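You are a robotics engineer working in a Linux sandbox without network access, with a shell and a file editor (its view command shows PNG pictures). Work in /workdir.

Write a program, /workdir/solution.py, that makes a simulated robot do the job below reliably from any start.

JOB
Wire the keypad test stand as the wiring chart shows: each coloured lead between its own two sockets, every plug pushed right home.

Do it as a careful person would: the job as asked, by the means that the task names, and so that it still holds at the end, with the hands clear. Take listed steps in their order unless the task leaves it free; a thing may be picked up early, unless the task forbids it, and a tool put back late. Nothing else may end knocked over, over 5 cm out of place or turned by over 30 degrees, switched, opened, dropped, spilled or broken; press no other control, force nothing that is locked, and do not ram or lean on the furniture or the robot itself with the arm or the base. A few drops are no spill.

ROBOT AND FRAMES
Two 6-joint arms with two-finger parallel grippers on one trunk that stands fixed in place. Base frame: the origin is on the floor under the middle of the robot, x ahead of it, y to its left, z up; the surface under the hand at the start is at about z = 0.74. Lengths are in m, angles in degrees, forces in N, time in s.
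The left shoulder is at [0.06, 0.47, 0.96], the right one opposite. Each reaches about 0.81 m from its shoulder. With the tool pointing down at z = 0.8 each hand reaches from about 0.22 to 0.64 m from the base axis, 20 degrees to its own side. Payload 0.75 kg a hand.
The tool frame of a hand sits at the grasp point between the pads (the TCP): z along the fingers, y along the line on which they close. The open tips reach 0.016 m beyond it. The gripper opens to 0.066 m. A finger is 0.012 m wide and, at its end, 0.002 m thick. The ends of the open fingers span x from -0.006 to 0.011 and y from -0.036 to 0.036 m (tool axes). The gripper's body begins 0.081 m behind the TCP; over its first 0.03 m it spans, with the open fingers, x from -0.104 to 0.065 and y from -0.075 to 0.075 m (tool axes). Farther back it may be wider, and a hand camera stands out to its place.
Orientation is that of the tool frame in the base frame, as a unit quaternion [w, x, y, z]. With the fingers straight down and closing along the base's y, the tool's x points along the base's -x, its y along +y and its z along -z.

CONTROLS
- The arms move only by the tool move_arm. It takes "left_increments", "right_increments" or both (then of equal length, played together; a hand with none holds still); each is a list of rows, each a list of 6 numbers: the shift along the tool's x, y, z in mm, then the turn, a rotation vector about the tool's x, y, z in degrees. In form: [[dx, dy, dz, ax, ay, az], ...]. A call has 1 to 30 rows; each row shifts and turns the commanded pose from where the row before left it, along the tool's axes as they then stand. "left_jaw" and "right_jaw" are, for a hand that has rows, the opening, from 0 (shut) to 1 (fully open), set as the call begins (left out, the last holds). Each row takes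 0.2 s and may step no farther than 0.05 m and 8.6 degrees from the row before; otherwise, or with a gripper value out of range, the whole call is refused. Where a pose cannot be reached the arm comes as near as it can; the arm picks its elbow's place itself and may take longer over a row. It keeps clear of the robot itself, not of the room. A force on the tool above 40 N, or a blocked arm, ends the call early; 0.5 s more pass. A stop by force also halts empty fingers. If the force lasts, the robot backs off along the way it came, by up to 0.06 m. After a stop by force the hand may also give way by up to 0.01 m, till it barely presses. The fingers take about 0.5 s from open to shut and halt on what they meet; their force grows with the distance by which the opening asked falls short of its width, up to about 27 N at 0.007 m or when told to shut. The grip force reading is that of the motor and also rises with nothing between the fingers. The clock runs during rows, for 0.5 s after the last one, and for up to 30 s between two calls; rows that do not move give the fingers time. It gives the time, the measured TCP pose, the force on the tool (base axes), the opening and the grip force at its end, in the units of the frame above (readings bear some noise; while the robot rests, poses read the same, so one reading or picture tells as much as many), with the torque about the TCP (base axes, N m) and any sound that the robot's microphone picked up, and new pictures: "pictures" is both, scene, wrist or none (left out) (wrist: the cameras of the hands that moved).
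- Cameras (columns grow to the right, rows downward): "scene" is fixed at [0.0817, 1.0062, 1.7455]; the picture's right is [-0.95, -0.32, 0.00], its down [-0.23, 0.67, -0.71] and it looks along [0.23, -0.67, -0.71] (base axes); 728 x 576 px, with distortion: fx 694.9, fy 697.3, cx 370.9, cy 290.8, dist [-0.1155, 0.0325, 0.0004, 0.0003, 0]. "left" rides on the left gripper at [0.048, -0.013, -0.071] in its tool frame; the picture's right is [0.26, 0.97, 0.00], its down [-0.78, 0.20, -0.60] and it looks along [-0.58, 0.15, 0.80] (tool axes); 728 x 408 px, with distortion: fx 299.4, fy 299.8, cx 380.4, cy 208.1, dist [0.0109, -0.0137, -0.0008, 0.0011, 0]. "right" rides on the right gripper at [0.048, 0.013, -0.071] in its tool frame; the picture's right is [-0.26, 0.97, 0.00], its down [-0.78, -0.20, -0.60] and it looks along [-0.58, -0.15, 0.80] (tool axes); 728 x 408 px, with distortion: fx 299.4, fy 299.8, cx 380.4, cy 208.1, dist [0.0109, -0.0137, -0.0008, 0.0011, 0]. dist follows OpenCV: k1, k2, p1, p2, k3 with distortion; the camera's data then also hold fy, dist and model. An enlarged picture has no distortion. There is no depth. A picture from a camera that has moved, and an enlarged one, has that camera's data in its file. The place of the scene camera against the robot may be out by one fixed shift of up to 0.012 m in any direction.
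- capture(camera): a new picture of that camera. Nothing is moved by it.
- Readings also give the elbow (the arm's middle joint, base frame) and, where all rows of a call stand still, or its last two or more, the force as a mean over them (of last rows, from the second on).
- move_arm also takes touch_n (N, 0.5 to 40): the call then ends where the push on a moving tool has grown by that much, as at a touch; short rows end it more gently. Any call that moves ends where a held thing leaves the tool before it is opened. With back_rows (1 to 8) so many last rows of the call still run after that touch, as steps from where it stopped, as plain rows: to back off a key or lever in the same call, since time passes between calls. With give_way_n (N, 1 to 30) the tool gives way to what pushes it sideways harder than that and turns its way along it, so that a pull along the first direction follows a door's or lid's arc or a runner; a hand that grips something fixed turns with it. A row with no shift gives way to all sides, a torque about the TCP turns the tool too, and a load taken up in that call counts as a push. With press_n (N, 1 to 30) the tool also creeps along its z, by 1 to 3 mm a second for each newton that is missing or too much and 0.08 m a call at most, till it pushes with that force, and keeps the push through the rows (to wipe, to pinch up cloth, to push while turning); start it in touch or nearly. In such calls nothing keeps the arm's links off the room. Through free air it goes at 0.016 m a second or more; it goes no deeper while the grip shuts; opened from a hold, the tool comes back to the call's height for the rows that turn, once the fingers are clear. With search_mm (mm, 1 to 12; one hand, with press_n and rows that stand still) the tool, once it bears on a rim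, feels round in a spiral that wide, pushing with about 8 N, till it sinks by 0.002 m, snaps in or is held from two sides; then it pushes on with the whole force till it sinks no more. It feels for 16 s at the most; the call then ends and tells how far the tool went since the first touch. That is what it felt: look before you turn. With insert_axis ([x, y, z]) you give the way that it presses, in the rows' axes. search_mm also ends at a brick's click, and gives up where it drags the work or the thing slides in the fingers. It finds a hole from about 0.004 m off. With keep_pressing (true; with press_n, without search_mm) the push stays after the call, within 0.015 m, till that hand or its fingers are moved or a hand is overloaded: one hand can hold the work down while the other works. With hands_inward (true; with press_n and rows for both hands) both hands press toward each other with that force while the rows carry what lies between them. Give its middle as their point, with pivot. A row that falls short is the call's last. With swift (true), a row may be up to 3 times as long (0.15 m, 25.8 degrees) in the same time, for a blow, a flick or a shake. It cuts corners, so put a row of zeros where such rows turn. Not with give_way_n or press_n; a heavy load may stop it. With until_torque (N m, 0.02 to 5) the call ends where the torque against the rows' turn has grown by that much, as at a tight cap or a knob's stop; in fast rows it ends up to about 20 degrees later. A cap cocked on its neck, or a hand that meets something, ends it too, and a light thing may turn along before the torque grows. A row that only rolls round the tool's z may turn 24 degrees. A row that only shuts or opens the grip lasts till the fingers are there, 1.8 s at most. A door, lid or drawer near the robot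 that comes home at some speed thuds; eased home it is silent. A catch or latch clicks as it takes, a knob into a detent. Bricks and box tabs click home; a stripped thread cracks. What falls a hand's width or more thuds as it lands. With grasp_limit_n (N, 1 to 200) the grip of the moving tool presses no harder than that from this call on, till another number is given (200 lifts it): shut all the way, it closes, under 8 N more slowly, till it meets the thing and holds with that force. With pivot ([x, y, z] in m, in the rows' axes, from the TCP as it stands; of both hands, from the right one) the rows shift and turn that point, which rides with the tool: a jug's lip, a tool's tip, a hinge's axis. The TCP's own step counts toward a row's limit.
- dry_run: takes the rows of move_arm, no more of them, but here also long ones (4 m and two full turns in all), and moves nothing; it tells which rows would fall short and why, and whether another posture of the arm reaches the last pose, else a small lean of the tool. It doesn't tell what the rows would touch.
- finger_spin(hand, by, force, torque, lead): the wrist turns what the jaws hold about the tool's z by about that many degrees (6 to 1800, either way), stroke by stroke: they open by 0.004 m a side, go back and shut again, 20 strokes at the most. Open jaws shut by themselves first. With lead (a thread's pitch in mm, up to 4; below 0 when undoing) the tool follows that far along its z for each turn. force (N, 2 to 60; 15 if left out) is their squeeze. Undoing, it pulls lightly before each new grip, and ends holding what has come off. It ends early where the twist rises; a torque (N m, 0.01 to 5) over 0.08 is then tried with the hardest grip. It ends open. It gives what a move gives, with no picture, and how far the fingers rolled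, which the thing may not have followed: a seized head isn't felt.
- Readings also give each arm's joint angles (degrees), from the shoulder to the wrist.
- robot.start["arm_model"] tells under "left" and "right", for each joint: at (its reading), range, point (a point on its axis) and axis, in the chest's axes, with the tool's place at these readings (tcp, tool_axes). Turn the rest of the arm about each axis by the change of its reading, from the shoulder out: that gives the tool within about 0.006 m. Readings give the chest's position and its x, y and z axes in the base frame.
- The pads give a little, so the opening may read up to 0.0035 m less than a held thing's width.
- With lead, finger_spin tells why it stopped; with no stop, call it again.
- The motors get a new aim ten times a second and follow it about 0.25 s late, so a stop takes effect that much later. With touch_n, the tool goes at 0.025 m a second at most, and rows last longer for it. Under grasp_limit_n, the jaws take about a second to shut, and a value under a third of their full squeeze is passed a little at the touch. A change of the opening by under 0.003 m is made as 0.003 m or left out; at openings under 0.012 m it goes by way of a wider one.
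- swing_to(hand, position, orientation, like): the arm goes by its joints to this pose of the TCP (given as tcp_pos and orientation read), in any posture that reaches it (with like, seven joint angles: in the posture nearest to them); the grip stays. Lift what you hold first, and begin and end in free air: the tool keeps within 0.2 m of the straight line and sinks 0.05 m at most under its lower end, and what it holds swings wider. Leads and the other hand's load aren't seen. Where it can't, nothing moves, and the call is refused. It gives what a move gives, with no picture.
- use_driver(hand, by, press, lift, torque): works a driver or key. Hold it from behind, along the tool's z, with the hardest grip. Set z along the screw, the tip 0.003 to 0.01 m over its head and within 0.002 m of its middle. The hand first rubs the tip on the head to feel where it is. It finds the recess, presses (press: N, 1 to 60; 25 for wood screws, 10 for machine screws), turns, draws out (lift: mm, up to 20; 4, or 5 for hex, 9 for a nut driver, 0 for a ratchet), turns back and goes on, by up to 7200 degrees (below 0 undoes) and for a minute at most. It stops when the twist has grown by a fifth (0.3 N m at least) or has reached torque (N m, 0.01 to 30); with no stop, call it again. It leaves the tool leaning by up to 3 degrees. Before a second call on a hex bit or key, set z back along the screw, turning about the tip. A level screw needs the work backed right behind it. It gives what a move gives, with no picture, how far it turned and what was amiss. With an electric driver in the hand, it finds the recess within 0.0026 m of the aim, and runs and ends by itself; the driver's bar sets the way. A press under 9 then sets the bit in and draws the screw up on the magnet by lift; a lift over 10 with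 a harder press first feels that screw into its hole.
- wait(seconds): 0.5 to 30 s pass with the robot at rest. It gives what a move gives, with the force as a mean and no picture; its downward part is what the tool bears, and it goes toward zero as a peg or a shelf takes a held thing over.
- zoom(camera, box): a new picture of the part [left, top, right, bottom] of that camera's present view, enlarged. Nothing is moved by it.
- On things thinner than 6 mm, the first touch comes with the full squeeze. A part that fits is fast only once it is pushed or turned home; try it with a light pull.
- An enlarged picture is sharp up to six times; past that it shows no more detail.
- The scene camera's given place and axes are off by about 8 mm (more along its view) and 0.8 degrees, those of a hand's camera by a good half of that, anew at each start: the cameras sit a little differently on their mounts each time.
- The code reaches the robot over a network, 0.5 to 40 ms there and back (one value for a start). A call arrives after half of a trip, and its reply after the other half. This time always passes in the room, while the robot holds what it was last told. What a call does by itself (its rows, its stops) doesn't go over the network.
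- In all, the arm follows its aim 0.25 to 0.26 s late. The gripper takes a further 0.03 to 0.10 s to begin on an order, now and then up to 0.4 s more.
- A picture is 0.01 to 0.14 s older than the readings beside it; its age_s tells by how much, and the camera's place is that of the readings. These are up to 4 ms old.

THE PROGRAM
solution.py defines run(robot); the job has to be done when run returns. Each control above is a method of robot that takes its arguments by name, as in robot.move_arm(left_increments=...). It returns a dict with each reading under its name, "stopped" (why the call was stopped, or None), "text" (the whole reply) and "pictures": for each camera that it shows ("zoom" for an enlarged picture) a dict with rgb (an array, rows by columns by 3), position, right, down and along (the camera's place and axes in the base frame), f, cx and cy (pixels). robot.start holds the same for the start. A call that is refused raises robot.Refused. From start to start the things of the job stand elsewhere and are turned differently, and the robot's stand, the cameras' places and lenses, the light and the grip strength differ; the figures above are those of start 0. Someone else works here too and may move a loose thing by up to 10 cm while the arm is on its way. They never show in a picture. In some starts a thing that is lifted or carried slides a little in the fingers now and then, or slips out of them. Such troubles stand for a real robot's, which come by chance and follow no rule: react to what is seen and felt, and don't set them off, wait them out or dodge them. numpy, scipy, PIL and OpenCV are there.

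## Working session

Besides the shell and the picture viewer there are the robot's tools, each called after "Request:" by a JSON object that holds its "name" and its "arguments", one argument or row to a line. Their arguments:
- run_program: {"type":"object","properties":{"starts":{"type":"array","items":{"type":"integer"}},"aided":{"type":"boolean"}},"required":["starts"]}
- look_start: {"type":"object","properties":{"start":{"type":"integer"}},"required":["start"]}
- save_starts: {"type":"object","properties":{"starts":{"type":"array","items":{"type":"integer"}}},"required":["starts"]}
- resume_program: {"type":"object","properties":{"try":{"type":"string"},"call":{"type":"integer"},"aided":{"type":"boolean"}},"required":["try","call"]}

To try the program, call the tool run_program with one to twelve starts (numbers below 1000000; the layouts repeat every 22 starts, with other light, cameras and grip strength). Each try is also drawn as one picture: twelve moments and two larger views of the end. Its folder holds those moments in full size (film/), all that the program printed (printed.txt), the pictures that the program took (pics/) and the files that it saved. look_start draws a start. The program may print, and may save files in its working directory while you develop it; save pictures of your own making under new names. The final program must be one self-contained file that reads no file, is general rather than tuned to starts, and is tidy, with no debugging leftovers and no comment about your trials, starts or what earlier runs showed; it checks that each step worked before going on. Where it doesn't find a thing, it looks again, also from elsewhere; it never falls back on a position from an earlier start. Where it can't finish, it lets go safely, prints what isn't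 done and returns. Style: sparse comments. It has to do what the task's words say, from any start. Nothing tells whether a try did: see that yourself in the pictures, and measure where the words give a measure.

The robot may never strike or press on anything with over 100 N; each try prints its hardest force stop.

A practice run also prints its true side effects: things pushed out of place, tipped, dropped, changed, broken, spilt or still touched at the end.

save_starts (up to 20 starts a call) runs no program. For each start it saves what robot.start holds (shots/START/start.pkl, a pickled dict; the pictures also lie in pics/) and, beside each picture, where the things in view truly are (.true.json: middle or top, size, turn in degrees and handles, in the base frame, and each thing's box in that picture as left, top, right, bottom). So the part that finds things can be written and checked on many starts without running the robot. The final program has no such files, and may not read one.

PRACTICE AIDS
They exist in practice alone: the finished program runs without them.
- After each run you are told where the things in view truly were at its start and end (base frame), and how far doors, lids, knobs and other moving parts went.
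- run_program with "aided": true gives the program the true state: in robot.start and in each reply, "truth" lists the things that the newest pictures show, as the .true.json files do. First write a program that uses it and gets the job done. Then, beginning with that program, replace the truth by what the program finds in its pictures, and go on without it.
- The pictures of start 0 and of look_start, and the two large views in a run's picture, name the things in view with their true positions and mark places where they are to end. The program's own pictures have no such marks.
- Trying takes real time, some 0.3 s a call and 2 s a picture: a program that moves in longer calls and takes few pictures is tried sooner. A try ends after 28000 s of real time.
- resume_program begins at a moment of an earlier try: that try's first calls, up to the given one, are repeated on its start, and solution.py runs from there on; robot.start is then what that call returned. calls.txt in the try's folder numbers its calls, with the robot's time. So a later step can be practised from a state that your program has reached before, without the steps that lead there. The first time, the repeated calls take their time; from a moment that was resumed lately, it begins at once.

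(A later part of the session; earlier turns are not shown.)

```bash
cd /workdir; cat dev/main.py
```

```text
class Job:
    def __init__(self, robot):
        self.stand = np.array([0.5, 0.08, 0.74, 0])
        self.arms = [Arm(robot, name, self.stand) for name in ('left', 'right')]
        self.views, self.wiring, self.plugged, self.reaches = [], {}, set(), {}
        self.lying = {colour: [] for colour in COLOURS}
        self.attempts, self.holding = [], None
        self.false, self.out, self.tries = [], set(self.arms), dict.fromkeys(COLOURS, 0)

    def use(self, arm):
        for other in [a for a in self.arms if a in self.out and a is not arm]:
            other.forget()
            other.move((np.array([0.28, 0.38 * other.side, 1.0]) - self.stand[:3], tool_axes()), step=0.048)
        self.out = {arm}
        return arm

    # Finding the stand, the chart and the plugs

    def refit(self):
        def cost(x):
            self.stand[:] = x[:4]
            for arm, offset in zip(self.arms, x[4:].reshape(2, 6)):
                arm.offset = offset.copy()
            e = [[(x[2] - 0.74) / 0.003, x[3] / 3], (x[4:].reshape(2, 6) / np.radians([0.5, 0.5, 0.5, 2.5, 2.5, 2.5])).ravel()]
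            for arm, q, seen, angle in self.views:
                cam = arm.camera(q=q)
                e += [(cam.p - seen.p) / 0.0015, rotation_vector(cam.R @ seen.R.T) / angle]
            return np.concatenate(e)
        for arm in self.arms:
            arm.forget()
        x = np.concatenate([self.stand] + [arm.offset for arm in self.arms])
        e = cost(least_squares(cost, x, loss='soft_l1', f_scale=2, x_scale='jac', max_nfev=6).x)
        say('refit', self.stand, [np.degrees(a.offset).round(2).tolist() for a in self.arms], 'last', (e[-6:] * ([1.5] * 3 + [np.degrees(self.views[-1][3])] * 3)).round(1))

    def socket_view(self, arm, pose):
        arm.forget()
        pic = arm.move(pose, jaw=0, step=0.048, rest=2, look=True)
        found = find_sockets(arm.camera(pic))
        say('found', list(found))
        if len(found) < 7:
            return False
        cam, error = pose_from_sockets(arm.camera(pic), found)
        if error > 2:
            return False
        ids = sorted(found)
        zooms = [arm.zoom(SOCKETS[group], 22, cam) for group in (ids[:len(ids) // 2], ids[len(ids) // 2:])]
        cam, count = fit_rings(cam, [(z, arm.unhidden(z)) for z in zooms], ids, SOCKETS[ids].mean(0), np.array([0.01] * 3 + [0.1] * 3))
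        if count < 150:
            return False
        self.views.append((arm, arm.q, cam, 0.007))
        self.refit()
        return True

    def calibrate(self, arm):
        s = self.use(arm).side
        for y, z, opening in ((0.13, 0.24, 0.04), (0.05, 0.3, 0.034), (0.2, 0.3, 0.046)):
            arm.move(([-0.1, s * y, z], tool_axes(-14 * s, 45)), jaw=opening, step=0.048)
            if arm.calibrate_mount(arm.picture([215, 80, 535, 260])):
                break
        else:
            raise Failed('the %s camera could not be calibrated' % arm.name)
        good = 0
        for x, y, z, yaw, tilt in ((-0.15, 0.08, 0.2, 14, 30), (-0.13, 0.02, 0.15, 22, 36), (-0.2, 0.06, 0.22, 10, 38), (-0.14, 0.14, 0.16, 30, 36),
                                   (-0.09, 0.1, 0.22, 20, 24), (-0.14, 0.2, 0.24, 30, 30), (-0.2, 0.14, 0.2, 22, 38), (-0.14, -0.04, 0.24, 0, 32)):
            pose = [x, s * y, z], tool_axes(-s * yaw, tilt)
            good += arm.joints(*pose)[1] < 0.01 and self.socket_view(arm, pose)
            if good == 2:
                return
        if not good:
            raise Failed('the sockets were not found')

    def read_wiring(self, arm):
        for x, y, z, tilt in ((-0.13, 0.06, 0.4, 46), (-0.08, 0.0, 0.38, 44), (-0.1, 0.12, 0.36, 52)):
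            self.use(arm).move(([x, arm.side * y, z], tool_axes(-10 * arm.side, tilt)), jaw=0, step=0.048)
            wiring = read_chart(arm.camera(arm.zoom([[0.25, 0.3, 0.21], [0.25, -0.32, 0.21]], 10)))
            say('wiring', wiring)
            if wiring:
                return wiring
        raise Failed('the wiring chart could not be read')

    def table_mask(self, arm, cam):
        usable = arm.unhidden(cam.pic)
        for lo, hi in BOXES[:2] + [plug_box(s) for s in self.plugged]:
            corners = np.array([[x, y, max(z, 0)] for x in (lo[0], hi[0]) for y in (lo[1], hi[1]) for z in (lo[2], hi[2])])
            cv2.fillConvexPoly(usable, cv2.convexHull(np.clip(cam.px(corners), -9000, 9000).round().astype(np.int32)), 0)
        return usable

    def plugs_in(self, arm, pic, colour, centre, reach):
        cam = arm.camera(pic)
        grid = table_grid(max(centre[0] - reach, -0.32), min(centre[0] + reach, 0.2), max(centre[1] - reach, -0.49), centre[1] + reach)
        found = find_plugs(cam, colour, grid, self.table_mask(arm, cam))
        say('   plugs', colour, [(round(f[0], 2), f[1][:2].round(3).tolist(), round(heading(f[2]))) for f in found])
        return [(score, c + axis * BODY_L / 2, axis) for score, c, axis in found
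                if score > 0.75 and all(np.linalg.norm(c - f) > 0.02 for k, f in self.false if k == colour)]

    def overview(self, centre, colours, arm=None):
        def options():
            for a in [arm] if arm else self.arms:
                for tilt in (-15, 0, 12):
                    R = tool_axes(0, tilt)
                    pose = np.r_[centre[:2], 0] - R @ [-0.075, 0, 0.2], R
                    yield min(strain(a, *pose), 50) + (tilt + 15) / 20 + 2 * (a not in self.out), a, pose
        _, arm, pose = min(options(), key=lambda o: o[0])
        self.use(arm).forget()
        pic = arm.move(pose, jaw=0.066, step=0.048, rest=1, look=True)
        return {colour: self.plugs_in(arm, pic, colour, centre, 0.26) for colour in colours}

    def survey(self, arm, places):
        for y in places:
            for colour, found in self.overview(np.array([-0.08, y]), COLOURS, arm).items():
                self.lying[colour] = distinct(self.lying[colour] + found)[:2]

    def open_sockets(self, colour):
        return [s for s in sorted(self.wiring) if self.wiring[s] == colour and s not in self.plugged]

    def search(self, colour):
        wanted = len(self.open_sockets(colour))
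        known = [origin - axis * BODY_L / 2 for _, origin, axis in self.lying[colour]]
        last = np.mean(known, 0)[:2] if known else np.array([-0.08, SOCKET_Y[self.open_sockets(colour)].mean()])
        sweep = [np.array([x, y]) for x, ys in ((-0.08, np.arange(-0.35, 0.5, 0.12)), (0.04, (0.42, 0.33, -0.33)), (-0.19, (0.3, 0.1, -0.1, -0.3))) for y in ys]
        found = []
        for k, place in enumerate([last] + sorted((p for p in sweep if np.linalg.norm(p - last) > 0.04), key=lambda p: np.linalg.norm(p - last))):
            found = distinct(self.overview(place, [colour])[colour] + found)[:wanted]
            sure = sum(f[0] > 0.95 for f in found)
            if sure == wanted or (sure and k >= 2) or (found and k >= 4):
                break
        self.lying[colour] = found
        return found

    # Choosing

    def reach(self, arm, socket, tilt):
        near = frozenset(s for s in self.plugged if abs(s - socket) == 1)
        if (arm, socket, tilt, near) not in self.reaches:
            self.reaches[arm, socket, tilt, near] = best_roll(arm, nominal_hold(tilt), socket, near)
        return self.reaches[arm, socket, tilt, near]

    def ways(self, origin, axis, socket):
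        out = []
        for arm in self.arms:
            for tilt in TILTS:
                cost = pick_cost(arm, origin, axis, tilt, self.plugged) + 0.5 * sum(f == (socket, arm, tilt) for f in self.attempts)
                if cost < np.inf:
                    out += [(cost + self.reach(arm, socket, tilt)[0], arm, tilt, True), (cost + DETOUR, arm, tilt, False)]
        return sorted(out, key=lambda w: w[0])

    def tangle(self, plugs, k, socket, sockets):
        other = plugs[1 - k][1]
        end = dragged(other, socket)
        buried = np.linalg.norm(end - other) > 0.02 and any(abs(SOCKET_Y[s] - end[1]) < 0.05 for s in self.plugged)
        passes = (SOCKET_Y[socket] - other[1]) * (1 - 2 * k) < 0.01
        return 3 * buried + 2 * passes + 1.5 * (socket != sockets[k])

    def choose(self, colour, plugs):
        sockets, options = self.open_sockets(colour), []
        left = frame(unit(sum(f[2] for f in plugs) + FORWARD * 0.1))[:, 1]
        plugs = sorted(plugs, key=lambda f: -f[1] @ left)
        for k, (score, origin, axis) in enumerate(plugs):
            for socket in sockets:
                extra = 5 * np.linalg.norm(origin - SOCKETS[socket]) + 5 * max(0, 1.15 - score)
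                extra += self.tangle(plugs, k, socket, sockets) if len(plugs) == 2 else 0
                options += [(0.3 * cost + extra, origin, axis, socket, *way) for cost, *way in self.ways(origin, axis, socket)[:1]]
        say('   options', [(round(float(o[0]), 2), o[1][:2].round(3).tolist(), o[3], o[4].name, o[5], o[6]) for o in options])
        if not options:
            self.false += [(colour, origin - axis * BODY_L / 2) for _, origin, axis in plugs]
            raise Failed('no %s plug can be reached' % colour)
        return min(options, key=lambda o: o[0])[1:]

    def next_colour(self):
        def cost(colour):
            ys = SOCKET_Y[[s for s in self.wiring if self.wiring[s] == colour]]
            others = [o for c in COLOURS if c != colour and self.open_sockets(c) for _, o, _ in self.lying[c]]
            covers = sum(np.clip((0.045 - abs(o[1] - ys).min()) / 0.02, 0, 1) + 0.6 * (ys.min() - 0.02 < o[1] < ys.max() + 0.02) for o in others)
            hidden = sum(score < 1.1 for score, _, _ in self.lying[colour])
            return covers + 0.4 * hidden + 0.8 * (self.arms[int(ys.mean() + self.stand[1] < 0.03)] not in self.out)
        todo = [c for c in COLOURS if self.open_sockets(c) and self.tries[c] < 12]
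        return min(todo, key=lambda c: (self.tries[c] // 4, len(self.open_sockets(c)), cost(c)), default=None)

    # Handling a plug

    def hover(self, arm, colour, origin, axis, tilt):
        self.use(arm)
        for first in (True, False, False, False):
            pose = grip_pose(origin, axis, tilt)
            pic = arm.move(*[backed(pose, d) for d in (0.1, HOVER)[not first:]], jaw=0.04, step=0.04, rest=1, look=True)
            found = self.plugs_in(arm, pic, colour, origin, 0.075)
            _, seen, along = min(found, key=lambda f: np.linalg.norm(f[1] - origin) - 0.1 * f[0], default=(0, origin, axis))
            if np.linalg.norm(seen - along * BODY_L / 2 - origin + axis * BODY_L / 2) < 0.022:
                zoom = arm.zoom([seen + along * (PIN_L + 0.004), seen - along * (BODY_L + 0.018)], 26)
                cam, usable = arm.camera(zoom), arm.unhidden(zoom)
                fit = fit_plug(cam, colour, guesses(seen, along, LYING), np.array([0.004, 0.004, 0.002, 0.1, 0.012]), usable)
                say('   lying', fit)
                if fit.count < 45 or fit.share < 0.5:
                    self.false.append((colour, seen - along * BODY_L / 2))
                    break
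                if np.linalg.norm(fit.origin - origin) < 0.02 and fit.axis @ axis > 0.92:
                    return fit.origin, fit.axis, cam, clutter(cam, usable, colour, fit.origin, fit.axis)
                seen, along = fit.origin, fit.axis
            origin, axis = np.r_[seen[:2], BODY_R], unit(along * [1, 1, 0])
            if pick_cost(arm, origin, axis, tilt, self.plugged) == np.inf:
                self.lying[colour] = [(1, origin, axis)]
                break
        raise Failed('the %s plug does not lie as it was seen' % colour)

    def pick(self, arm, colour, origin, axis, tilt):
        origin, axis, cam, mask = self.hover(arm, colour, origin, axis, tilt)
        pose, grip, level = grip_pose(origin, axis, tilt), grip_offset(tilt), unit(axis * [1, 1, 0])

        def crowd(back, opening):
            return covered(cam, mask, origin, axis, (back - 0.007, back + 0.008), opening / 2 + 0.003, -pose[1][:, 2])

        def cost(way):
            ahead, opening = way
            room = min(clearance(*backed(shifted(pose, level * ahead), d), opening, self.plugged) for d in (0, 0.016))
            return (crowd(grip - ahead, opening) + 0.2 * crowd(grip, opening) + 0.03 * crowding(room + 0.003)
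                    + max(3.5 * ahead, -5 * ahead) + (OPENING - opening) * 8)
        ahead, opening = min(((a, o) for a in np.arange(-4, 6) * 0.007 for o in (OPENING, 0.021)), key=cost)
        say('   pick', origin.round(4), axis.round(3), 'ahead %.3f' % ahead, opening, 'crowd %.2f -> %.2f' % (crowd(grip, OPENING), crowd(grip - ahead, opening)))
        entry = shifted(pose, level * ahead)
        arm.creep(*[backed(entry, d) for d in (0.035, 0.016)[not ahead:]], jaw=opening, step=0.012, rest=0)
        if ahead:
            arm.creep(backed(entry, 0.0015), backed(pose, 0.0015), step=0.006, rest=0)
        arm.creep(backed(pose, -0.0007), step=0.006, rest=0)
        if (arm.pose()[0] - pose[0])[2] > 0.001 and arm.force[2] < 4:
            arm.creep(backed(pose, -0.001), rest=0)
        arm.send(STILL, jaw=0)
        held = in_tool(arm.pose(), origin, axis)
        self.holding = colour, tilt
        say('   closed', arm.opening, arm.reply[arm.name + '_grasp_force'], (arm.pose()[0] - pose[0]) * 1000)
        if not 0.009 < arm.opening < 0.0142:
            self.holding = None
            raise Failed('the %s plug was missed' % colour)
        under = covered(cam, mask, origin, axis, (-PIN_L, grip), BODY_R, -pose[1][:, 2]) > 0.1 and ahead <= 0
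        here = arm.pose()
        way = [shifted(here, [0, 0, 0.005] - level * 0.03)] if under else [shifted(here, [-0.008, 0, 0.014])]
        way.append(shifted(way[0], [-0.008, 0, CARRY_Z - 0.02]))
        if way[-1][0][0] > -0.075:
            way.append((np.r_[-0.085, way[-1][0][1:]], here[1]))
        return (held[0] * [1, 0, 1], unit(held[1] * [1, 0, 1])), way

    def carry(self, arm, *poses):
        arm.move(*poses, step=0.024)
        self.check_hold(arm)

    def check_hold(self, arm):
        if arm.opening < 0.008:
            self.holding = None
            raise Failed('the plug slipped out')

    def let_go(self, arm):
        p, R = backed(arm.pose(), 0.045)
        self.holding = None
        arm.move((p, R), (np.r_[p[:2], max(p[2], 0.11)], R), jaw=max(arm.opening, 0.024), wait=2, step=0.025)

    def set_down(self, arm, socket, way):
        (colour, tilt), start = self.holding, arm.pose()[0]
        anchors = [SOCKETS[s] - [0.045, 0, 0] for s in self.plugged if self.wiring[s] == colour]
        others = [o - a * k for c in COLOURS if c != colour and self.open_sockets(c) for _, o, a in self.lying[c] for k in (0, 0.04, 0.09)]
        others += [SOCKETS[s] - [k, 0, 0] for s in self.plugged for k in (0.05, 0.09, 0.13)]

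        def cost(spot):
            crowd = sum(max(0, 0.045 - np.linalg.norm((spot - FORWARD * 0.018 - o)[:2])) for o in others) * 60
            taut = sum(max(0, np.linalg.norm(spot - FORWARD * 0.04 - a) - 0.22) for a in anchors) * 300
            direct = min([w[0] for w in self.ways(spot, FORWARD, socket) if w[3]] + [50])
            return crowd + taut + direct + min(pick_cost(arm, spot, FORWARD, tilt, self.plugged), 100) + 3 * np.linalg.norm(spot - start)
        spot = min((np.array([x, SOCKET_Y[socket] + y, BODY_R]) for x in (-0.08, -0.12, -0.16) for y in np.arange(-0.06, 0.07, 0.03)), key=cost)
        pose = grip_pose(spot, FORWARD, tilt)
        say('   set down', spot, cost(spot))
        self.lying[colour] = [(1, spot, FORWARD)]
        self.carry(arm, *way, shifted(pose, [0, 0, CARRY_Z - 0.01]), shifted(pose, [0, 0, 0.016]))
        arm.creep(shifted(pose, [0, 0, 0.003]), step=0.006, rest=0)
        self.let_go(arm)

    def held_plug(self, arm, zoom, colour, held):
        self.check_hold(arm)
        fit = fit_plug(arm.in_hand(zoom), colour, guesses(*held, HELD), np.array([0.004, 0.0007, 0.003, 0.025, 0.12]), arm.unhidden(zoom))
        say('   held', held[0] * 1000, held[1], '->', fit.origin * 1000, fit.axis, fit.count, '%.2f' % fit.share)
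        if fit.count < 35 or fit.share < 0.5:
            raise Failed('the %s plug sits badly in the fingers' % colour)
        return fit.origin, fit.axis

    def sight(self, arm, socket, held, pic=None):
        p, R = arm.pose()
        zoom = arm.zoom([p + R @ (held[0] - held[1] * (BODY_L + 0.012)), SOCKETS[socket] + [0, 0, 0.008]], 24)
        cam, views = arm.camera(zoom), [(zoom, arm.unhidden(zoom))]
        shift, score = socket_shift(cam, socket, 0.01 if pic else 0.003)
        cam, count = fit_rings(cam.at(cam.R, cam.p - shift), views, [socket], SOCKETS[socket], np.array([0.004 if pic else 0.001, 0.003, 0.003] + [0.008] * 3))
        say('   shift', shift * 1000, '%.2f' % score, count)
        if score < (0.4 if pic else 0.3) or count < 35:
            return zoom, False
        if pic:
            which = [s for s in range(11) if abs(SOCKET_Y[s] - SOCKET_Y[socket]) < 0.16]
            cam = fit_rings(cam, views + [(pic, arm.unhidden(pic))], which, SOCKETS[socket], np.array([0.002] * 3 + [0.008] * 3))[0]
            self.views.append((arm, arm.q, cam, 0.015))
        arm.stands_at(cam)
        return zoom, True

    def tip(self, arm, held, socket):
        p, R = arm.pose()
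        tip = p + R @ (held[0] + held[1] * PIN_L) - SOCKETS[socket]
        say('      tip', (tip * 1000).round(1), np.degrees(R @ held[1])[1:].round(1), 'F', arm.force, arm.heard,
            [(t['centre'], t['yaw'], t['tilt']) for t in arm.reply.get('truth', []) if t['name'].endswith('plug') and t['centre'][2] > 0.765 and abs(t['centre'][1] - self.stand[1] - SOCKET_Y[socket]) < 0.02])
        return tip

    def push_home(self, arm, held, socket, roll, lag):
        """Pushes in strokes of growing force, each aimed so that the soft joints deliver it along the socket's axis."""
        to_base, bent, depth = turn('z', self.stand[3]) @ arm.twist.T, np.zeros(6), 0
        for force, y, z in STROKES:
            p, R = arm.pose(arm.q - bent)
            tip = p + R @ (held[0] + held[1] * PIN_L) - SOCKETS[socket]
            depth = min(tip[0], PIN_L)
            if (force > 10 and depth < 0.003) or tip[0] > PIN_L + 0.005 or abs(tip[1:]).max() > 0.006:
                break
            q = arm.joints(*socket_pose(held, socket, roll, depth + 0.002), arm.q)[0]
            _, R, J = arm.fk(q + arm.offset)
            F = to_base @ np.r_[force, np.clip(-1500 * tip[1:], -2.5, 2.5) + [3 * y, 3.5 * z]]
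            torque = J.T @ np.r_[F, np.cross(R @ held[0], to_base @ FORWARD * force) - [0, 0, 0.35 * y]]
            bent = torque * FLEX
            try:
                arm.send(arm.rows(q + lag + bent + torque / STIFFNESS, 0.03), look=force <= 21 and y == z == 0)
            except Failed:
                break
            finally:
                say('   push', force, y, z, 't', arm.reply['t'])
                self.tip(arm, held, socket)
                flexlog(arm, socket, force, J.T @ np.r_[F, 0, 0, 0])
            if 'snap' in arm.heard:
                break
        home = 'snap' in arm.heard
        depth = PIN_L if home else depth
        arm.send(arm.rows(arm.joints(*socket_pose(held, socket, roll, depth), arm.q)[0] + lag, 0.025))
        return home, depth

    def insert(self, arm, colour, socket, held, way):
        roll = best_roll(arm, held, socket, self.plugged)[1]

        def at(depth):
            return socket_pose(held, socket, roll, depth)
        self.carry(arm, *way, shifted(at(-0.04), [0, 0, 0.035]), at(-0.032))
        for aside in (0, 0.004, -0.004, 0):
            zoom, seen = self.sight(arm, socket, held, arm.creep(shifted(at(-0.021), [0, aside, 0]), look=True))
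            held = self.held_plug(arm, zoom, colour, held)
            self.tip(arm, held, socket)
            if socket_cost(arm, held, socket, roll, self.plugged) == np.inf:
                cost, roll = best_roll(arm, held, socket, self.plugged)
                if cost == np.inf:
                    raise Failed('the %s plug cannot be put in as it is held' % colour)
            elif seen:
                arm.creep(at(-0.009))
                held = self.held_plug(arm, self.sight(arm, socket, held)[0], colour, held)
                self.tip(arm, held, socket)
                for depth in (-0.003, -0.002, -0.0012):
                    arm.creep(at(depth), step=0.004, rest=0)
                    if abs(self.tip(arm, held, socket)[1:]).max() < 0.0007:
                        break
                lag = arm.aim - arm.q
                arm.creep(at(0.0035), step=0.003, rest=0, look=True)
                self.tip(arm, held, socket)
                flexlog(arm, socket, 0, np.zeros(6))
                home, depth = self.push_home(arm, held, socket, roll, lag)
                if 0.006 < depth:
                    self.plugged.add(socket)
                    self.let_go(arm)
                    self.refit()
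                    return home
            arm.move(at(-0.032), step=0.008)
        raise Failed('the %s plug would not go into its socket' % colour)

    def wire(self, colour):
        plugs = self.search(colour)
        if not plugs:
            self.false = []
            raise Failed('no loose %s plug was found' % colour)
        origin, axis, socket, arm, tilt, direct = self.choose(colour, plugs)
        self.attempts.append((socket, arm, tilt))
        held, way = self.pick(arm, colour, origin, axis, tilt)
        self.lying[colour] = [(score, dragged(o, socket), a) for score, o, a in plugs if o is not origin]
        self.false = []
        if not direct:
            self.tries[colour] += 1
            return self.set_down(arm, socket, way)
        try:
            if not self.insert(arm, colour, socket, held, way):
                self.make_sure(socket)
        except Failed as trouble:
            say('PUT DOWN', trouble)
            if self.holding:
                p, R = arm.pose()
                self.set_down(arm, socket, [(p - [0.015, 0, 0], R), (np.r_[p[0] - 0.03, p[1], CARRY_Z + 0.02], R)])
            raise

    # Checking

    def make_sure(self, socket):
        """Looks at the plug in this socket and pushes it again until no gap is left. Returns whether it is home."""
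        colour = self.wiring[socket]
        ways = sorted(((self.reach(a, socket, t)[0] + ((t - 17) / 15) ** 2 + (a not in self.out), a, t) for a in self.arms for t in TILTS), key=lambda w: w[0])
        for cost, arm, tilt in ways[:3]:
            if cost == np.inf:
                break
            held, roll = nominal_hold(tilt), self.reach(arm, socket, tilt)[1]
            pose = socket_pose(held, socket, roll, PIN_L)
            self.use(arm).forget()
            far = np.linalg.norm(arm.pose()[0] - backed(pose, HOVER)[0]) > 0.12
            arm.move(*[backed(pose, d) for d in (0.09, HOVER)[not far:]], jaw=0.04, rest=1)
            zoom = arm.zoom(SOCKETS[socket] + [[0.005, 0, 0.008], [-0.055, 0, 0]], 24)
            cam, usable = arm.camera(zoom), arm.unhidden(zoom)
            fit = fit_plug(cam, colour, guesses(SOCKETS[socket], FORWARD, SEATED), np.array([0.004, 0.004, 0.002, 0.04, 0.02]), usable)
            gap, contrast = plug_gap(cam, usable, fit.origin, fit.axis)
            say('   seated', socket, colour, arm.name, tilt, fit.count, '%.2f' % fit.share, ((fit.origin - SOCKETS[socket]) * 1000).round(1), fit.axis.round(3), 'gap %.1f %.2f' % (gap * 1000, contrast), 'call', arm.robot.n)
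            if fit.count < 40 or fit.share < 0.45:
                if socket_shift(cam, socket, 0.006)[1] > 0.6:
                    self.plugged.discard(socket)
                    return False
                continue
            if gap < 0.0012 and contrast > 0.15:
                return True
            gap = max(gap, 0) if contrast > 0.15 else 0
            arm.shift = SOCKETS[socket] - FORWARD * gap - fit.origin
            pose = socket_pose(held, socket, roll, PIN_L - gap)
            arm.creep(backed(pose, 0.016), jaw=0.024, step=0.012, rest=0)
            arm.creep(pose, step=0.006, rest=0)
            lag = arm.aim - arm.q
            arm.send(STILL, jaw=0)
            say('   regrip', arm.opening)
            home = 0.009 < arm.opening < 0.0142 and self.push_home(arm, held, socket, roll, lag)[0]
            self.let_go(arm)
            if home:
                return True
        return False

    def wire_all(self):
        while colour := self.next_colour():
            say('=====', colour, self.open_sockets(colour), 'call', self.arms[0].robot.n)
            self.attempt(self.wire, colour)
            self.arms[0].robot.dump()
            if sum(self.tries.values()) > 9: raise Exception('too many')

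    def attempt(self, step, what):
        try:
            return step(what)
        except Failed as trouble:
            say('TROUBLE', trouble)
            self.tries[self.wiring.get(what, what)] += 1
            for arm in self.out:
                self.let_go(arm)

    def work(self):
        left, right = self.arms
        self.calibrate(right)
        self.survey(right, (-0.05, -0.19, -0.33))
        self.calibrate(left)
        self.wiring = self.read_wiring(left)
        self.survey(left, (0.38, 0.23, 0.09))
        say('lying', {c: [(round(s, 2), (o[:2] * 1000).round().tolist(), round(heading(a))) for s, o, a in v] for c, v in self.lying.items()})
        for _ in range(3):
            self.wire_all()
            say('===== check', 'call', self.arms[0].robot.n)
            home = {s for s in sorted(self.plugged, reverse=right in self.out) if self.attempt(self.make_sure, s)}
            if home == set(self.wiring):
                break
        self.use(None)
        say('DONE', sorted(home), self.tries)

def run(robot):
    robot = Spy(robot)
    try:
        Job(robot).work()
    except Exception:
        say(traceback.format_exc())
    robot.dump()
```

```bash
cd /workdir; cat dev/arm.py dev/plan.py dev/dbg.py
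```

```text
JOINTS = [0, 1, 3, 4, 5, 6]
STILL = [[0.0] * 6]
TIP_X, TIP_Z = 0.0025, 0.016
FRICTION = np.radians([0.25, 0.5, 0.45, 0, 0.15, 0])
STIFFNESS = np.array([70, 160, 230, 50, 110, 50])
FLEX = np.zeros(6)

class Failed(Exception):
    pass

def turn(axis, deg):
    return Rotation.from_euler(axis, deg, degrees=True).as_matrix()

def rotation_vector(R):
    return Rotation.from_matrix(R).as_rotvec()

def tool_axes(yaw=0, tilt=0, roll=0):
    return turn('z', yaw) @ turn('x', roll) @ turn('y', -tilt) @ np.diag([-1., 1, -1])

def finger_corners(opening, side, up=0.03):
    k = up / 0.03
    c = np.array([[0.0075, 0, 0], [0.0075, 0.0016, 0], [-0.0025, 0, 0], [-0.0025, 0.0016, 0],
                  [0.0075 + 0.0059 * k, 0.0016 + 0.0136 * k, -up], [-0.0025 - 0.0103 * k, 0.0028 * k, -up],
                  [-0.0025 - 0.0103 * k, 0.0016 + 0.0136 * k, -up], [0.0075 + 0.0059 * k, 0.0028 * k, -up]])
    return (c + [0, opening / 2, TIP_Z]) * [1, side, 1]

class Arm:
    def __init__(self, robot, name, stand):
        self.robot, self.name, self.stand = robot, name, stand
        self.side = 1 if name == 'left' else -1
        m, chest = robot.start['arm_model'][name], np.array(robot.start['chest position'])
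        self.q0, self.limits = np.radians(m['at'])[JOINTS], np.radians(m['range'])[JOINTS]
        self.points, self.axes = np.array(m['point'])[JOINTS] + chest, unit(np.array(m['axis'])[JOINTS])
        self.p0, self.R0 = np.array(m['tcp']) + chest, Rotation.from_matrix(np.array(m['tool_axes']).T).as_matrix()
        self.offset = np.zeros(6)
        self.slack, self.sense = np.zeros(6), np.zeros(6)
        self.forget()
        self.read(robot.start)
        self.aim = self.sent = self.q.copy()
        cam, (p, R, _) = Cam(robot.start['pictures'][name]), self.fk(self.q)
        self.mount_R, self.mount_p = Rotation.from_matrix(R.T @ cam.R).as_matrix(), R.T @ (cam.p - p)
        self.lens = robot.start['pictures'][name]
        self.nominal = self.in_hand()

    def fk(self, q):
        R, t, axes, points = np.eye(3), np.zeros(3), [], []
        for a, p, Rj in zip(self.axes, self.points, rotv(self.axes * (q - self.q0)[:, None])):
            axes.append(R @ a)
            points.append(R @ p + t)
            t, R = t + R @ (p - Rj @ p), R @ Rj
        tcp = R @ self.p0 + t
        return tcp, R @ self.R0, np.vstack([np.cross(axes, tcp - np.array(points)).T, np.transpose(axes)])

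    def ik(self, p, R, q):
        weight = np.array([1, 1, 1, 0.2, 0.2, 0.2])
        for _ in range(40):
            at, axes, J = self.fk(q)
            e = np.r_[p - at, rotation_vector(R @ axes.T)] * weight
            if abs(e).max() < 2e-6:
                break
            J = J * weight[:, None]
            d = np.linalg.solve(J.T @ J + 1e-5 * np.eye(6), J.T @ e)
            q = np.clip(q + d * min(1, 0.4 / abs(d).max()), *self.limits.T)
        return q, np.linalg.norm(e)

    def read(self, reply):
        self.reply = reply
        w, x, y, z = reply[self.name + '_orientation']
        self.q = self.ik(np.array(reply[self.name + '_tcp_pos']), Rotation.from_quat([x, y, z, w]).as_matrix(),
                         np.radians(reply[self.name + '_joint angles'])[JOINTS])[0]
        self.opening, self.force = reply[self.name + '_opening'], np.array(reply[self.name + '_contact_force'])

    def pose(self, q=None):
        p, R, _ = self.fk((self.q if q is None else q) + self.offset)
        back = turn('z', -self.stand[3])
        return back @ (p - self.stand[:3]) + self.shift, self.twist @ back @ R

    def joints(self, p, R, near=None):
        out = turn('z', self.stand[3])
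        p, R = out @ (p - self.shift) + self.stand[:3], out @ self.twist.T @ R
        if near is None:
            near = np.radians([0, 20, 95, 0, 65, 0])
            near[0] = -self.side * np.arctan2(*(p - self.points[0])[1::-1])
            spin = self.fk(near)[1].T @ R
            near[5] = -self.side * np.arctan2(spin[1, 0] - spin[0, 1], spin[0, 0] + spin[1, 1])
        q, error = self.ik(p, R, near + self.offset)
        return q - self.offset, error

    def stands_at(self, cam):
        self.forget()
        R, (p0, R0) = cam.R @ self.mount_R.T, self.pose()
        self.shift, self.twist = cam.p - R @ self.mount_p - p0, R @ R0.T

    def forget(self):
        self.shift, self.twist = np.zeros(3), np.eye(3)

    def camera(self, pic=None, q=None):
        p, R = self.pose(q)
        return Cam(pic or self.lens, R @ self.mount_R, p + R @ self.mount_p)

    def in_hand(self, pic=None):
        return Cam(pic or self.lens, self.mount_R, self.mount_p)

    def unhidden(self, pic, grow=2):
        free = np.ones(pic['rgb'].shape[:2], np.uint8)
        for side in (1, -1):
            uv = self.in_hand(pic).px(finger_corners(self.opening, side, 0.07))
            cv2.fillConvexPoly(free, cv2.convexHull(np.clip(uv, -9000, 9000).round().astype(np.int32)), 0)
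        return cv2.erode(free, np.ones((2 * grow + 1,) * 2, np.uint8)).astype(np.float32)

    def rows(self, goal, step):
        start, (p, R, _), (p1, R1, _) = self.aim, self.fk(self.aim), self.fk(goal)
        turning = max(np.linalg.norm(rotation_vector(R.T @ R1)), abs(goal - start).max() * 0.7)
        n = int(max(1, np.ceil(np.linalg.norm(p1 - p) / step), np.ceil(turning / 0.14)))
        shift, out = (p1 - p) / n, []
        for i in range(1, n + 1):
            after = self.fk(start + (goal - start) * i / n)[1]
            w = np.degrees(rotation_vector(R.T @ after))
            parts = int(np.linalg.norm(w) // 8.5) + 1
            out += [np.r_[(R @ rotv(np.radians(w) * k / parts)).T @ shift * 1000 / parts, w / parts].tolist() for k in range(parts)]
            R = after
        self.aim = goal
        return out

    def send(self, rows, jaw=None, look=False):
        self.heard = ''
        for i in range(0, len(rows), 30):
            args = {self.name + '_increments': rows[i:i + 30]}
            if jaw is not None:
                args[self.name + '_jaw'] = float(np.clip(jaw / 0.066, 0, 1))
            if look and i + 30 >= len(rows):
                args['pictures'] = 'wrist'
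            try:
                self.read(self.robot.move_arm(**args))
            except self.robot.Refused as refusal:
                self.aim = self.sent
                raise Failed(refusal)
            self.heard += str(self.reply.get('heard', ''))
            if self.reply['stopped']:
                self.aim = self.sent = self.q.copy()
                self.slack = np.zeros(6)
                raise Failed(self.reply['stopped'])
        self.sent = self.aim
        return self.reply.get('pictures', {}).get(self.name)

    def move(self, *poses, step=0.04, rest=0, wait=0, **options):
        rows, goal = STILL * wait, self.q
        for p, R in poses:
            last = goal
            close = np.linalg.norm(rotation_vector(self.pose(last)[1].T @ R)) < 0.5 and np.linalg.norm(self.pose(last)[0] - p) < 0.1
            goal, error = self.joints(p, R, last if close else None)
            if error > 0.02:
                say('UNREACHABLE', self.name, p, error)
            sense = np.clip((goal - last) / 0.002, -1, 1)
            rows = rows + self.rows(goal + self.slack + sense * FRICTION, step)
        pic = self.send(rows + STILL * rest, **options)
        self.sense = sense
        if len(rows) > 3:
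            self.slack[:3] += 0.2 * (self.aim - self.q - sense * FRICTION - self.slack)[:3]
        say(self.name, 't %.1f' % self.reply['t'], 'move', len(rows), 'q', np.degrees(self.q).round(), 'mm', np.round((self.pose()[0] - p) * 1000, 1), 'F', self.force, 'open', self.opening)
        return pic

    def creep(self, *poses, step=0.005, rest=1, **options):
        rows, before, goal = [], self.q, self.q
        middle = self.aim - self.q - self.sense * FRICTION
        for p, R in poses:
            last, goal = goal, self.joints(p, R, goal)[0]
            self.sense = np.where(abs(goal - last) > 0.001, np.sign(goal - last), self.sense)
            rows += self.rows(goal + middle + self.sense * FRICTION, step)
        pic = self.send(rows + STILL * rest, **options)
        say(self.name, 't %.1f' % self.reply['t'], 'creep', len(rows), 'way', np.degrees(goal - before).round(2), 'err', np.degrees(self.q - goal).round(2), 'mm', np.round((self.pose()[0] - p) * 1000, 1), 'F', self.force, 'open', self.opening)
        return pic

    def zoom(self, points, pad, cam=None):
        uv = (cam or self.camera()).px(np.array(points))
        width = np.clip(((np.ptp(uv, axis=0) + 2 * pad) * [1, 728 / 408]).max(), 122, 720)
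        size = np.array([width, width * 408 / 728])
        corner = np.clip((uv.max(0) + uv.min(0) - size) / 2, 0, [728, 408] - size)
        return self.picture([int(round(v)) for v in (*corner, *(corner + size))])

    def picture(self, box):
        pic = self.robot.zoom(camera=self.name, box=box)['pictures']['zoom']
        cam = Cam(pic)
        R = Rotation.from_matrix(cam.R @ self.nominal.R.T).as_matrix()
        self.q = self.ik(cam.p - R @ self.nominal.p, R, self.q)[0]
        return pic

    def finger_edges(self, cam):
        uv, normal = [], []
        for side in (1, -1):
            c = finger_corners(self.opening, side, 0.024)
            for a, b, n in ((4, 1, 24), (1, 0, 2), (0, 2, 12), (2, 5, 18)):
                u = cam.px(c[a] + (c[b] - c[a]) * np.linspace(0.1, 0.9, n)[:, None])
                uv.append(u)
                normal.append(np.tile(side * unit(u[-1] - u[0])[::-1] * [-1, 1], (n, 1)))
        return np.vstack(uv), np.vstack(normal)

    def calibrate_mount(self, pic):
        cam, g = self.in_hand(pic), brightness(pic['rgb'])
        uv, normal = self.finger_edges(cam)
        dark = cv2.GaussianBlur(cv2.morphologyEx(g, cv2.MORPH_CLOSE, np.ones((7, 7), np.uint8)), (0, 0), 2)

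        def contrast(shift):
            u = self.finger_edges(cam.at(cam.R, cam.p + shift))[0]
            return np.nan_to_num(np.minimum(sample(dark, u + 7 * normal) - sample(dark, u - 7 * normal), 0.8)).mean()
        steps = np.arange(-5, 6) * 0.003
        shift = max((cam.R @ [a, b, c] for a in np.arange(-8, 9) * 0.0017 for b in np.arange(-8, 9) * 0.0017 for c in steps[::2] * 1.1), key=contrast)
        x = np.r_[shift, 0, 0, 0]
        for half in (16, 10, 5, 3):
            uv, normal = self.finger_edges(cam.moved(x, cam.p))
            t = np.arange(-half, half + 0.1, 0.25)
            prof = np.exp(sample(g, uv[:, None] + normal[:, None] * t[:, None]))
            rise = np.nan_to_num(prof[:, 4:] - prof[:, :-4])
            hit, ok = uv + normal * t[rise.argmax(1) + 2, None], rise.max(1) > 7

            def errors(x):
                u, n = self.finger_edges(cam.moved(x, cam.p))
                return np.r_[((u - hit) * n).sum(1)[ok], x[3:] * 60]
            r = least_squares(errors, x, loss='cauchy', f_scale=max(0.6, half / 5), x_scale=[0.001] * 3 + [0.01] * 3)
            x = r.x
        say('mount', self.name, x[:3] * 1000, np.degrees(x[3:]), (abs(r.fun) < 1.2).sum(), len(uv))
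        if (abs(r.fun) < 1.2).sum() < 0.6 * len(uv):
            return False
        cam = cam.moved(x, cam.p)
        self.mount_R, self.mount_p = cam.R, cam.p
        return True

FORWARD = np.array([1., 0, 0])
OPENING, CARRY_Z, HOVER, DETOUR = 0.028, 0.065, 0.05, 4
TILTS, ROLLS = (5, 10, 15, 20, 25, 30), (0, 10, 20, 30, -10, -20)
LYING = [(way, slide, 0) for way in (1, -1) for slide in (0, 0.006, -0.006, 0.012, -0.012)] + [(1, s, p) for p in (-0.2, 0.15) for s in (0, 0.005, -0.005)]
HELD = [(1, s, p) for p in (0, 0.2, -0.2) for s in (0, 0.006, -0.006)]
SEATED = [(1, s, 0) for s in (0, -0.005, 0.004, -0.009)]
STROKES = [(f, 0, 0) for f in (5, 10, 15, 19)] + [(f, a * y, a * z) for f, a in ((21, 1), (24, 1), (27, 1.5), (28, 0.7))
                                                 for y, z in ((0, 0), (0, -1), (-1, 0), (0, 1), (1, 0))]
BOXES = [([0, -0.254, -1], [0.12, 0.254, 0.06]), ([0.005, -0.106, -1], [0.12, 0.106, 0.072]),
         ([0.16, -0.33, -1], [1, 0.3, 0.3]), ([-0.02, -2, -1], [1, -0.46, 2])]

def hand_points(opening):
    t = np.linspace(0, 1, 7)[:, None]
    edges = []
    for side in (1, -1):
        c = finger_corners(opening, side)
        base = [[x, side * (opening / 2 + 0.04), -0.06] for x in (0.02, -0.025)]
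        edges += [(c[1], c[4]), (c[3], c[6]), (c[2], c[5]), (c[4], base[0]), (c[6], base[1])]
        edges += [([-0.104, side * y, -0.081], [0.065, side * y, -0.081]) for y in (0.025, 0.075)]
        edges += [([0.03, side * 0.035, -0.052], [0.07, side * 0.035, -0.075])]
    return np.vstack([np.array(a) * (1 - t) + np.array(b) * t for a, b in edges])

def plug_box(socket):
    return SOCKETS[socket] - [0.045, BODY_R, BODY_R], SOCKETS[socket] + [0, BODY_R, BODY_R]

def clearance(p, R, opening, plugged):
    local = hand_points(opening)
    P = p + local @ R.T
    boxes = BOXES + [plug_box(s) for s in plugged]
    lo, hi = np.array(boxes).transpose(1, 0, 2)[:, :, None]
    return min(np.maximum(lo - P, P - hi).max(2).min(), P[local[:, 2] < -0.02, 2].min())

def strain(arm, p, R):
    q, error = arm.joints(p, R)
    shoulder, elbow, roll, bend = *np.degrees(q[[1, 2, 5]]), np.degrees(q[4]) * np.cos(q[3])
    if error > 1e-4 or shoulder > 66 or elbow < 24 or bend < 3 or np.degrees(q[4]) > 120 or abs(roll) > 165:
        return np.inf
    return (max(0, shoulder - 50) / 10) ** 2 + (max(0, 45 - elbow) / 15) ** 2 + (max(0, 28 - bend) / 14) ** 2

def crowding(gap):
    return np.inf if gap < 0.002 else (max(0, 0.01 - gap) / 0.005) ** 2

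def heading(axis):
    return np.degrees(np.arctan2(axis[1], axis[0]))

def grip_offset(tilt):
    return 0.018 if tilt > 10 else 0.02

def grip_pose(origin, axis, tilt):
    R = tool_axes(heading(axis), tilt)
    tip = origin - axis * grip_offset(tilt) + [0, 0, 0.005 * np.sin(np.radians(tilt)) - BODY_R]
    return tip - R @ [TIP_X, 0, TIP_Z], R

def backed(pose, distance):
    return pose[0] - pose[1][:, 2] * distance, pose[1]

def shifted(pose, by):
    return pose[0] + by, pose[1]

def in_tool(pose, origin, axis):
    return pose[1].T @ (origin - pose[0]), pose[1].T @ axis

def socket_pose(held, socket, roll, depth):
    origin, axis = held
    R = tool_axes(0, np.degrees(np.arctan2(axis[2], -axis[0])), roll)
    R = rotv(np.cross(R @ axis, FORWARD)) @ R
    return SOCKETS[socket] + FORWARD * (depth - PIN_L) - R @ origin, R

def nominal_hold(tilt):
    return in_tool(grip_pose(np.zeros(3), FORWARD, tilt), np.zeros(3), FORWARD)

def socket_cost(arm, held, socket, roll, plugged):
    pose = socket_pose(held, socket, roll, PIN_L)
    return crowding(clearance(*pose, 0.02, plugged - {socket}) + 0.001) + strain(arm, *pose) + (roll / 18) ** 2

def best_roll(arm, held, socket, plugged):
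    best = (np.inf, 0)
    for roll in np.multiply(ROLLS, -arm.side):
        if (roll / 18) ** 2 < best[0]:
            best = min(best, (socket_cost(arm, held, socket, roll, plugged), roll))
    return best

def pick_cost(arm, origin, axis, tilt, plugged):
    pose = grip_pose(origin, axis, tilt)
    room = min(clearance(*pose, 0.022, plugged), clearance(*backed(pose, 0.025), OPENING, plugged))
    return 0.4 * strain(arm, *pose) + 0.1 * strain(arm, *backed(pose, HOVER)) + crowding(room) + ((tilt - 17) / 15) ** 2

def dragged(origin, socket):
    away = (origin - SOCKETS[socket]) * [1, 1, 0]
    far = np.linalg.norm(away)
    return origin if far < 0.26 else np.r_[min(away[0], -0.06), SOCKET_Y[socket] + away[1] * 0.26 / far, BODY_R]

def distinct(plugs):
    kept = []
    for plug in sorted(plugs, key=lambda f: -f[0]):
        if all(np.linalg.norm(plug[1] - plug[2] * BODY_L / 2 - k[1] + k[2] * BODY_L / 2) > 0.018 for k in kept):
            kept.append(plug)
    return kept

import pickle, time, os, traceback
np.set_printoptions(precision=4, suppress=True, linewidth=220)
def say(*a):
    with open('say.txt', 'a') as f: print(*a, file=f)
class Spy:
    def __init__(s, robot): s.r = robot; s.start = robot.start; s.Refused = robot.Refused; s.n = 0; s.log = []; pickle.dump(robot.start, open('start.pkl', 'wb'))
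    def __getattr__(s, name):
        def call(**kw):
            r = getattr(s.r, name)(**kw); s.n += 1
            s.log.append((s.n, name, kw, {k: ({c: {a: b for a, b in p.items() if a != 'rgb'} for c, p in v.items()} if k == 'pictures' else v) for k, v in r.items()}))
            for c, p in r.get('pictures', {}).items(): p['n'] = s.n
            extra = [l for l in r['text'].split('\n') if l and not l.startswith(('left', 'right', 'chest', 't:', 'pictures', 'stops so far')) and 'times; it has' not in l]
            if extra: say('  #%d' % s.n, name, extra)
            return r
        return call
    def dump(s): pickle.dump(s.log, open('calls.pkl', 'wb'))
def keep(name, obj):
    os.makedirs('k', exist_ok=True); pickle.dump(obj, open('k/%s.pkl' % name, 'wb'))

FLEXLOG = []
def flexlog(arm, socket, force, torque):
    if arm.reply.get('pictures'):
        c = arm.camera()
        FLEXLOG.append(dict(n=arm.robot.n, arm=arm.name, socket=socket, force=force, torque=torque, q=arm.q, R=c.R, p=c.p, F=arm.force, opening=arm.opening, mount=(arm.mount_R, arm.mount_p),
                            J=arm.fk(arm.q + arm.offset)[2], to_base=turn('z', arm.stand[3]) @ arm.twist.T, tcp=arm.pose(), aim=arm.aim))
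        pickle.dump(FLEXLOG, open('flex.pkl', 'wb'))
```

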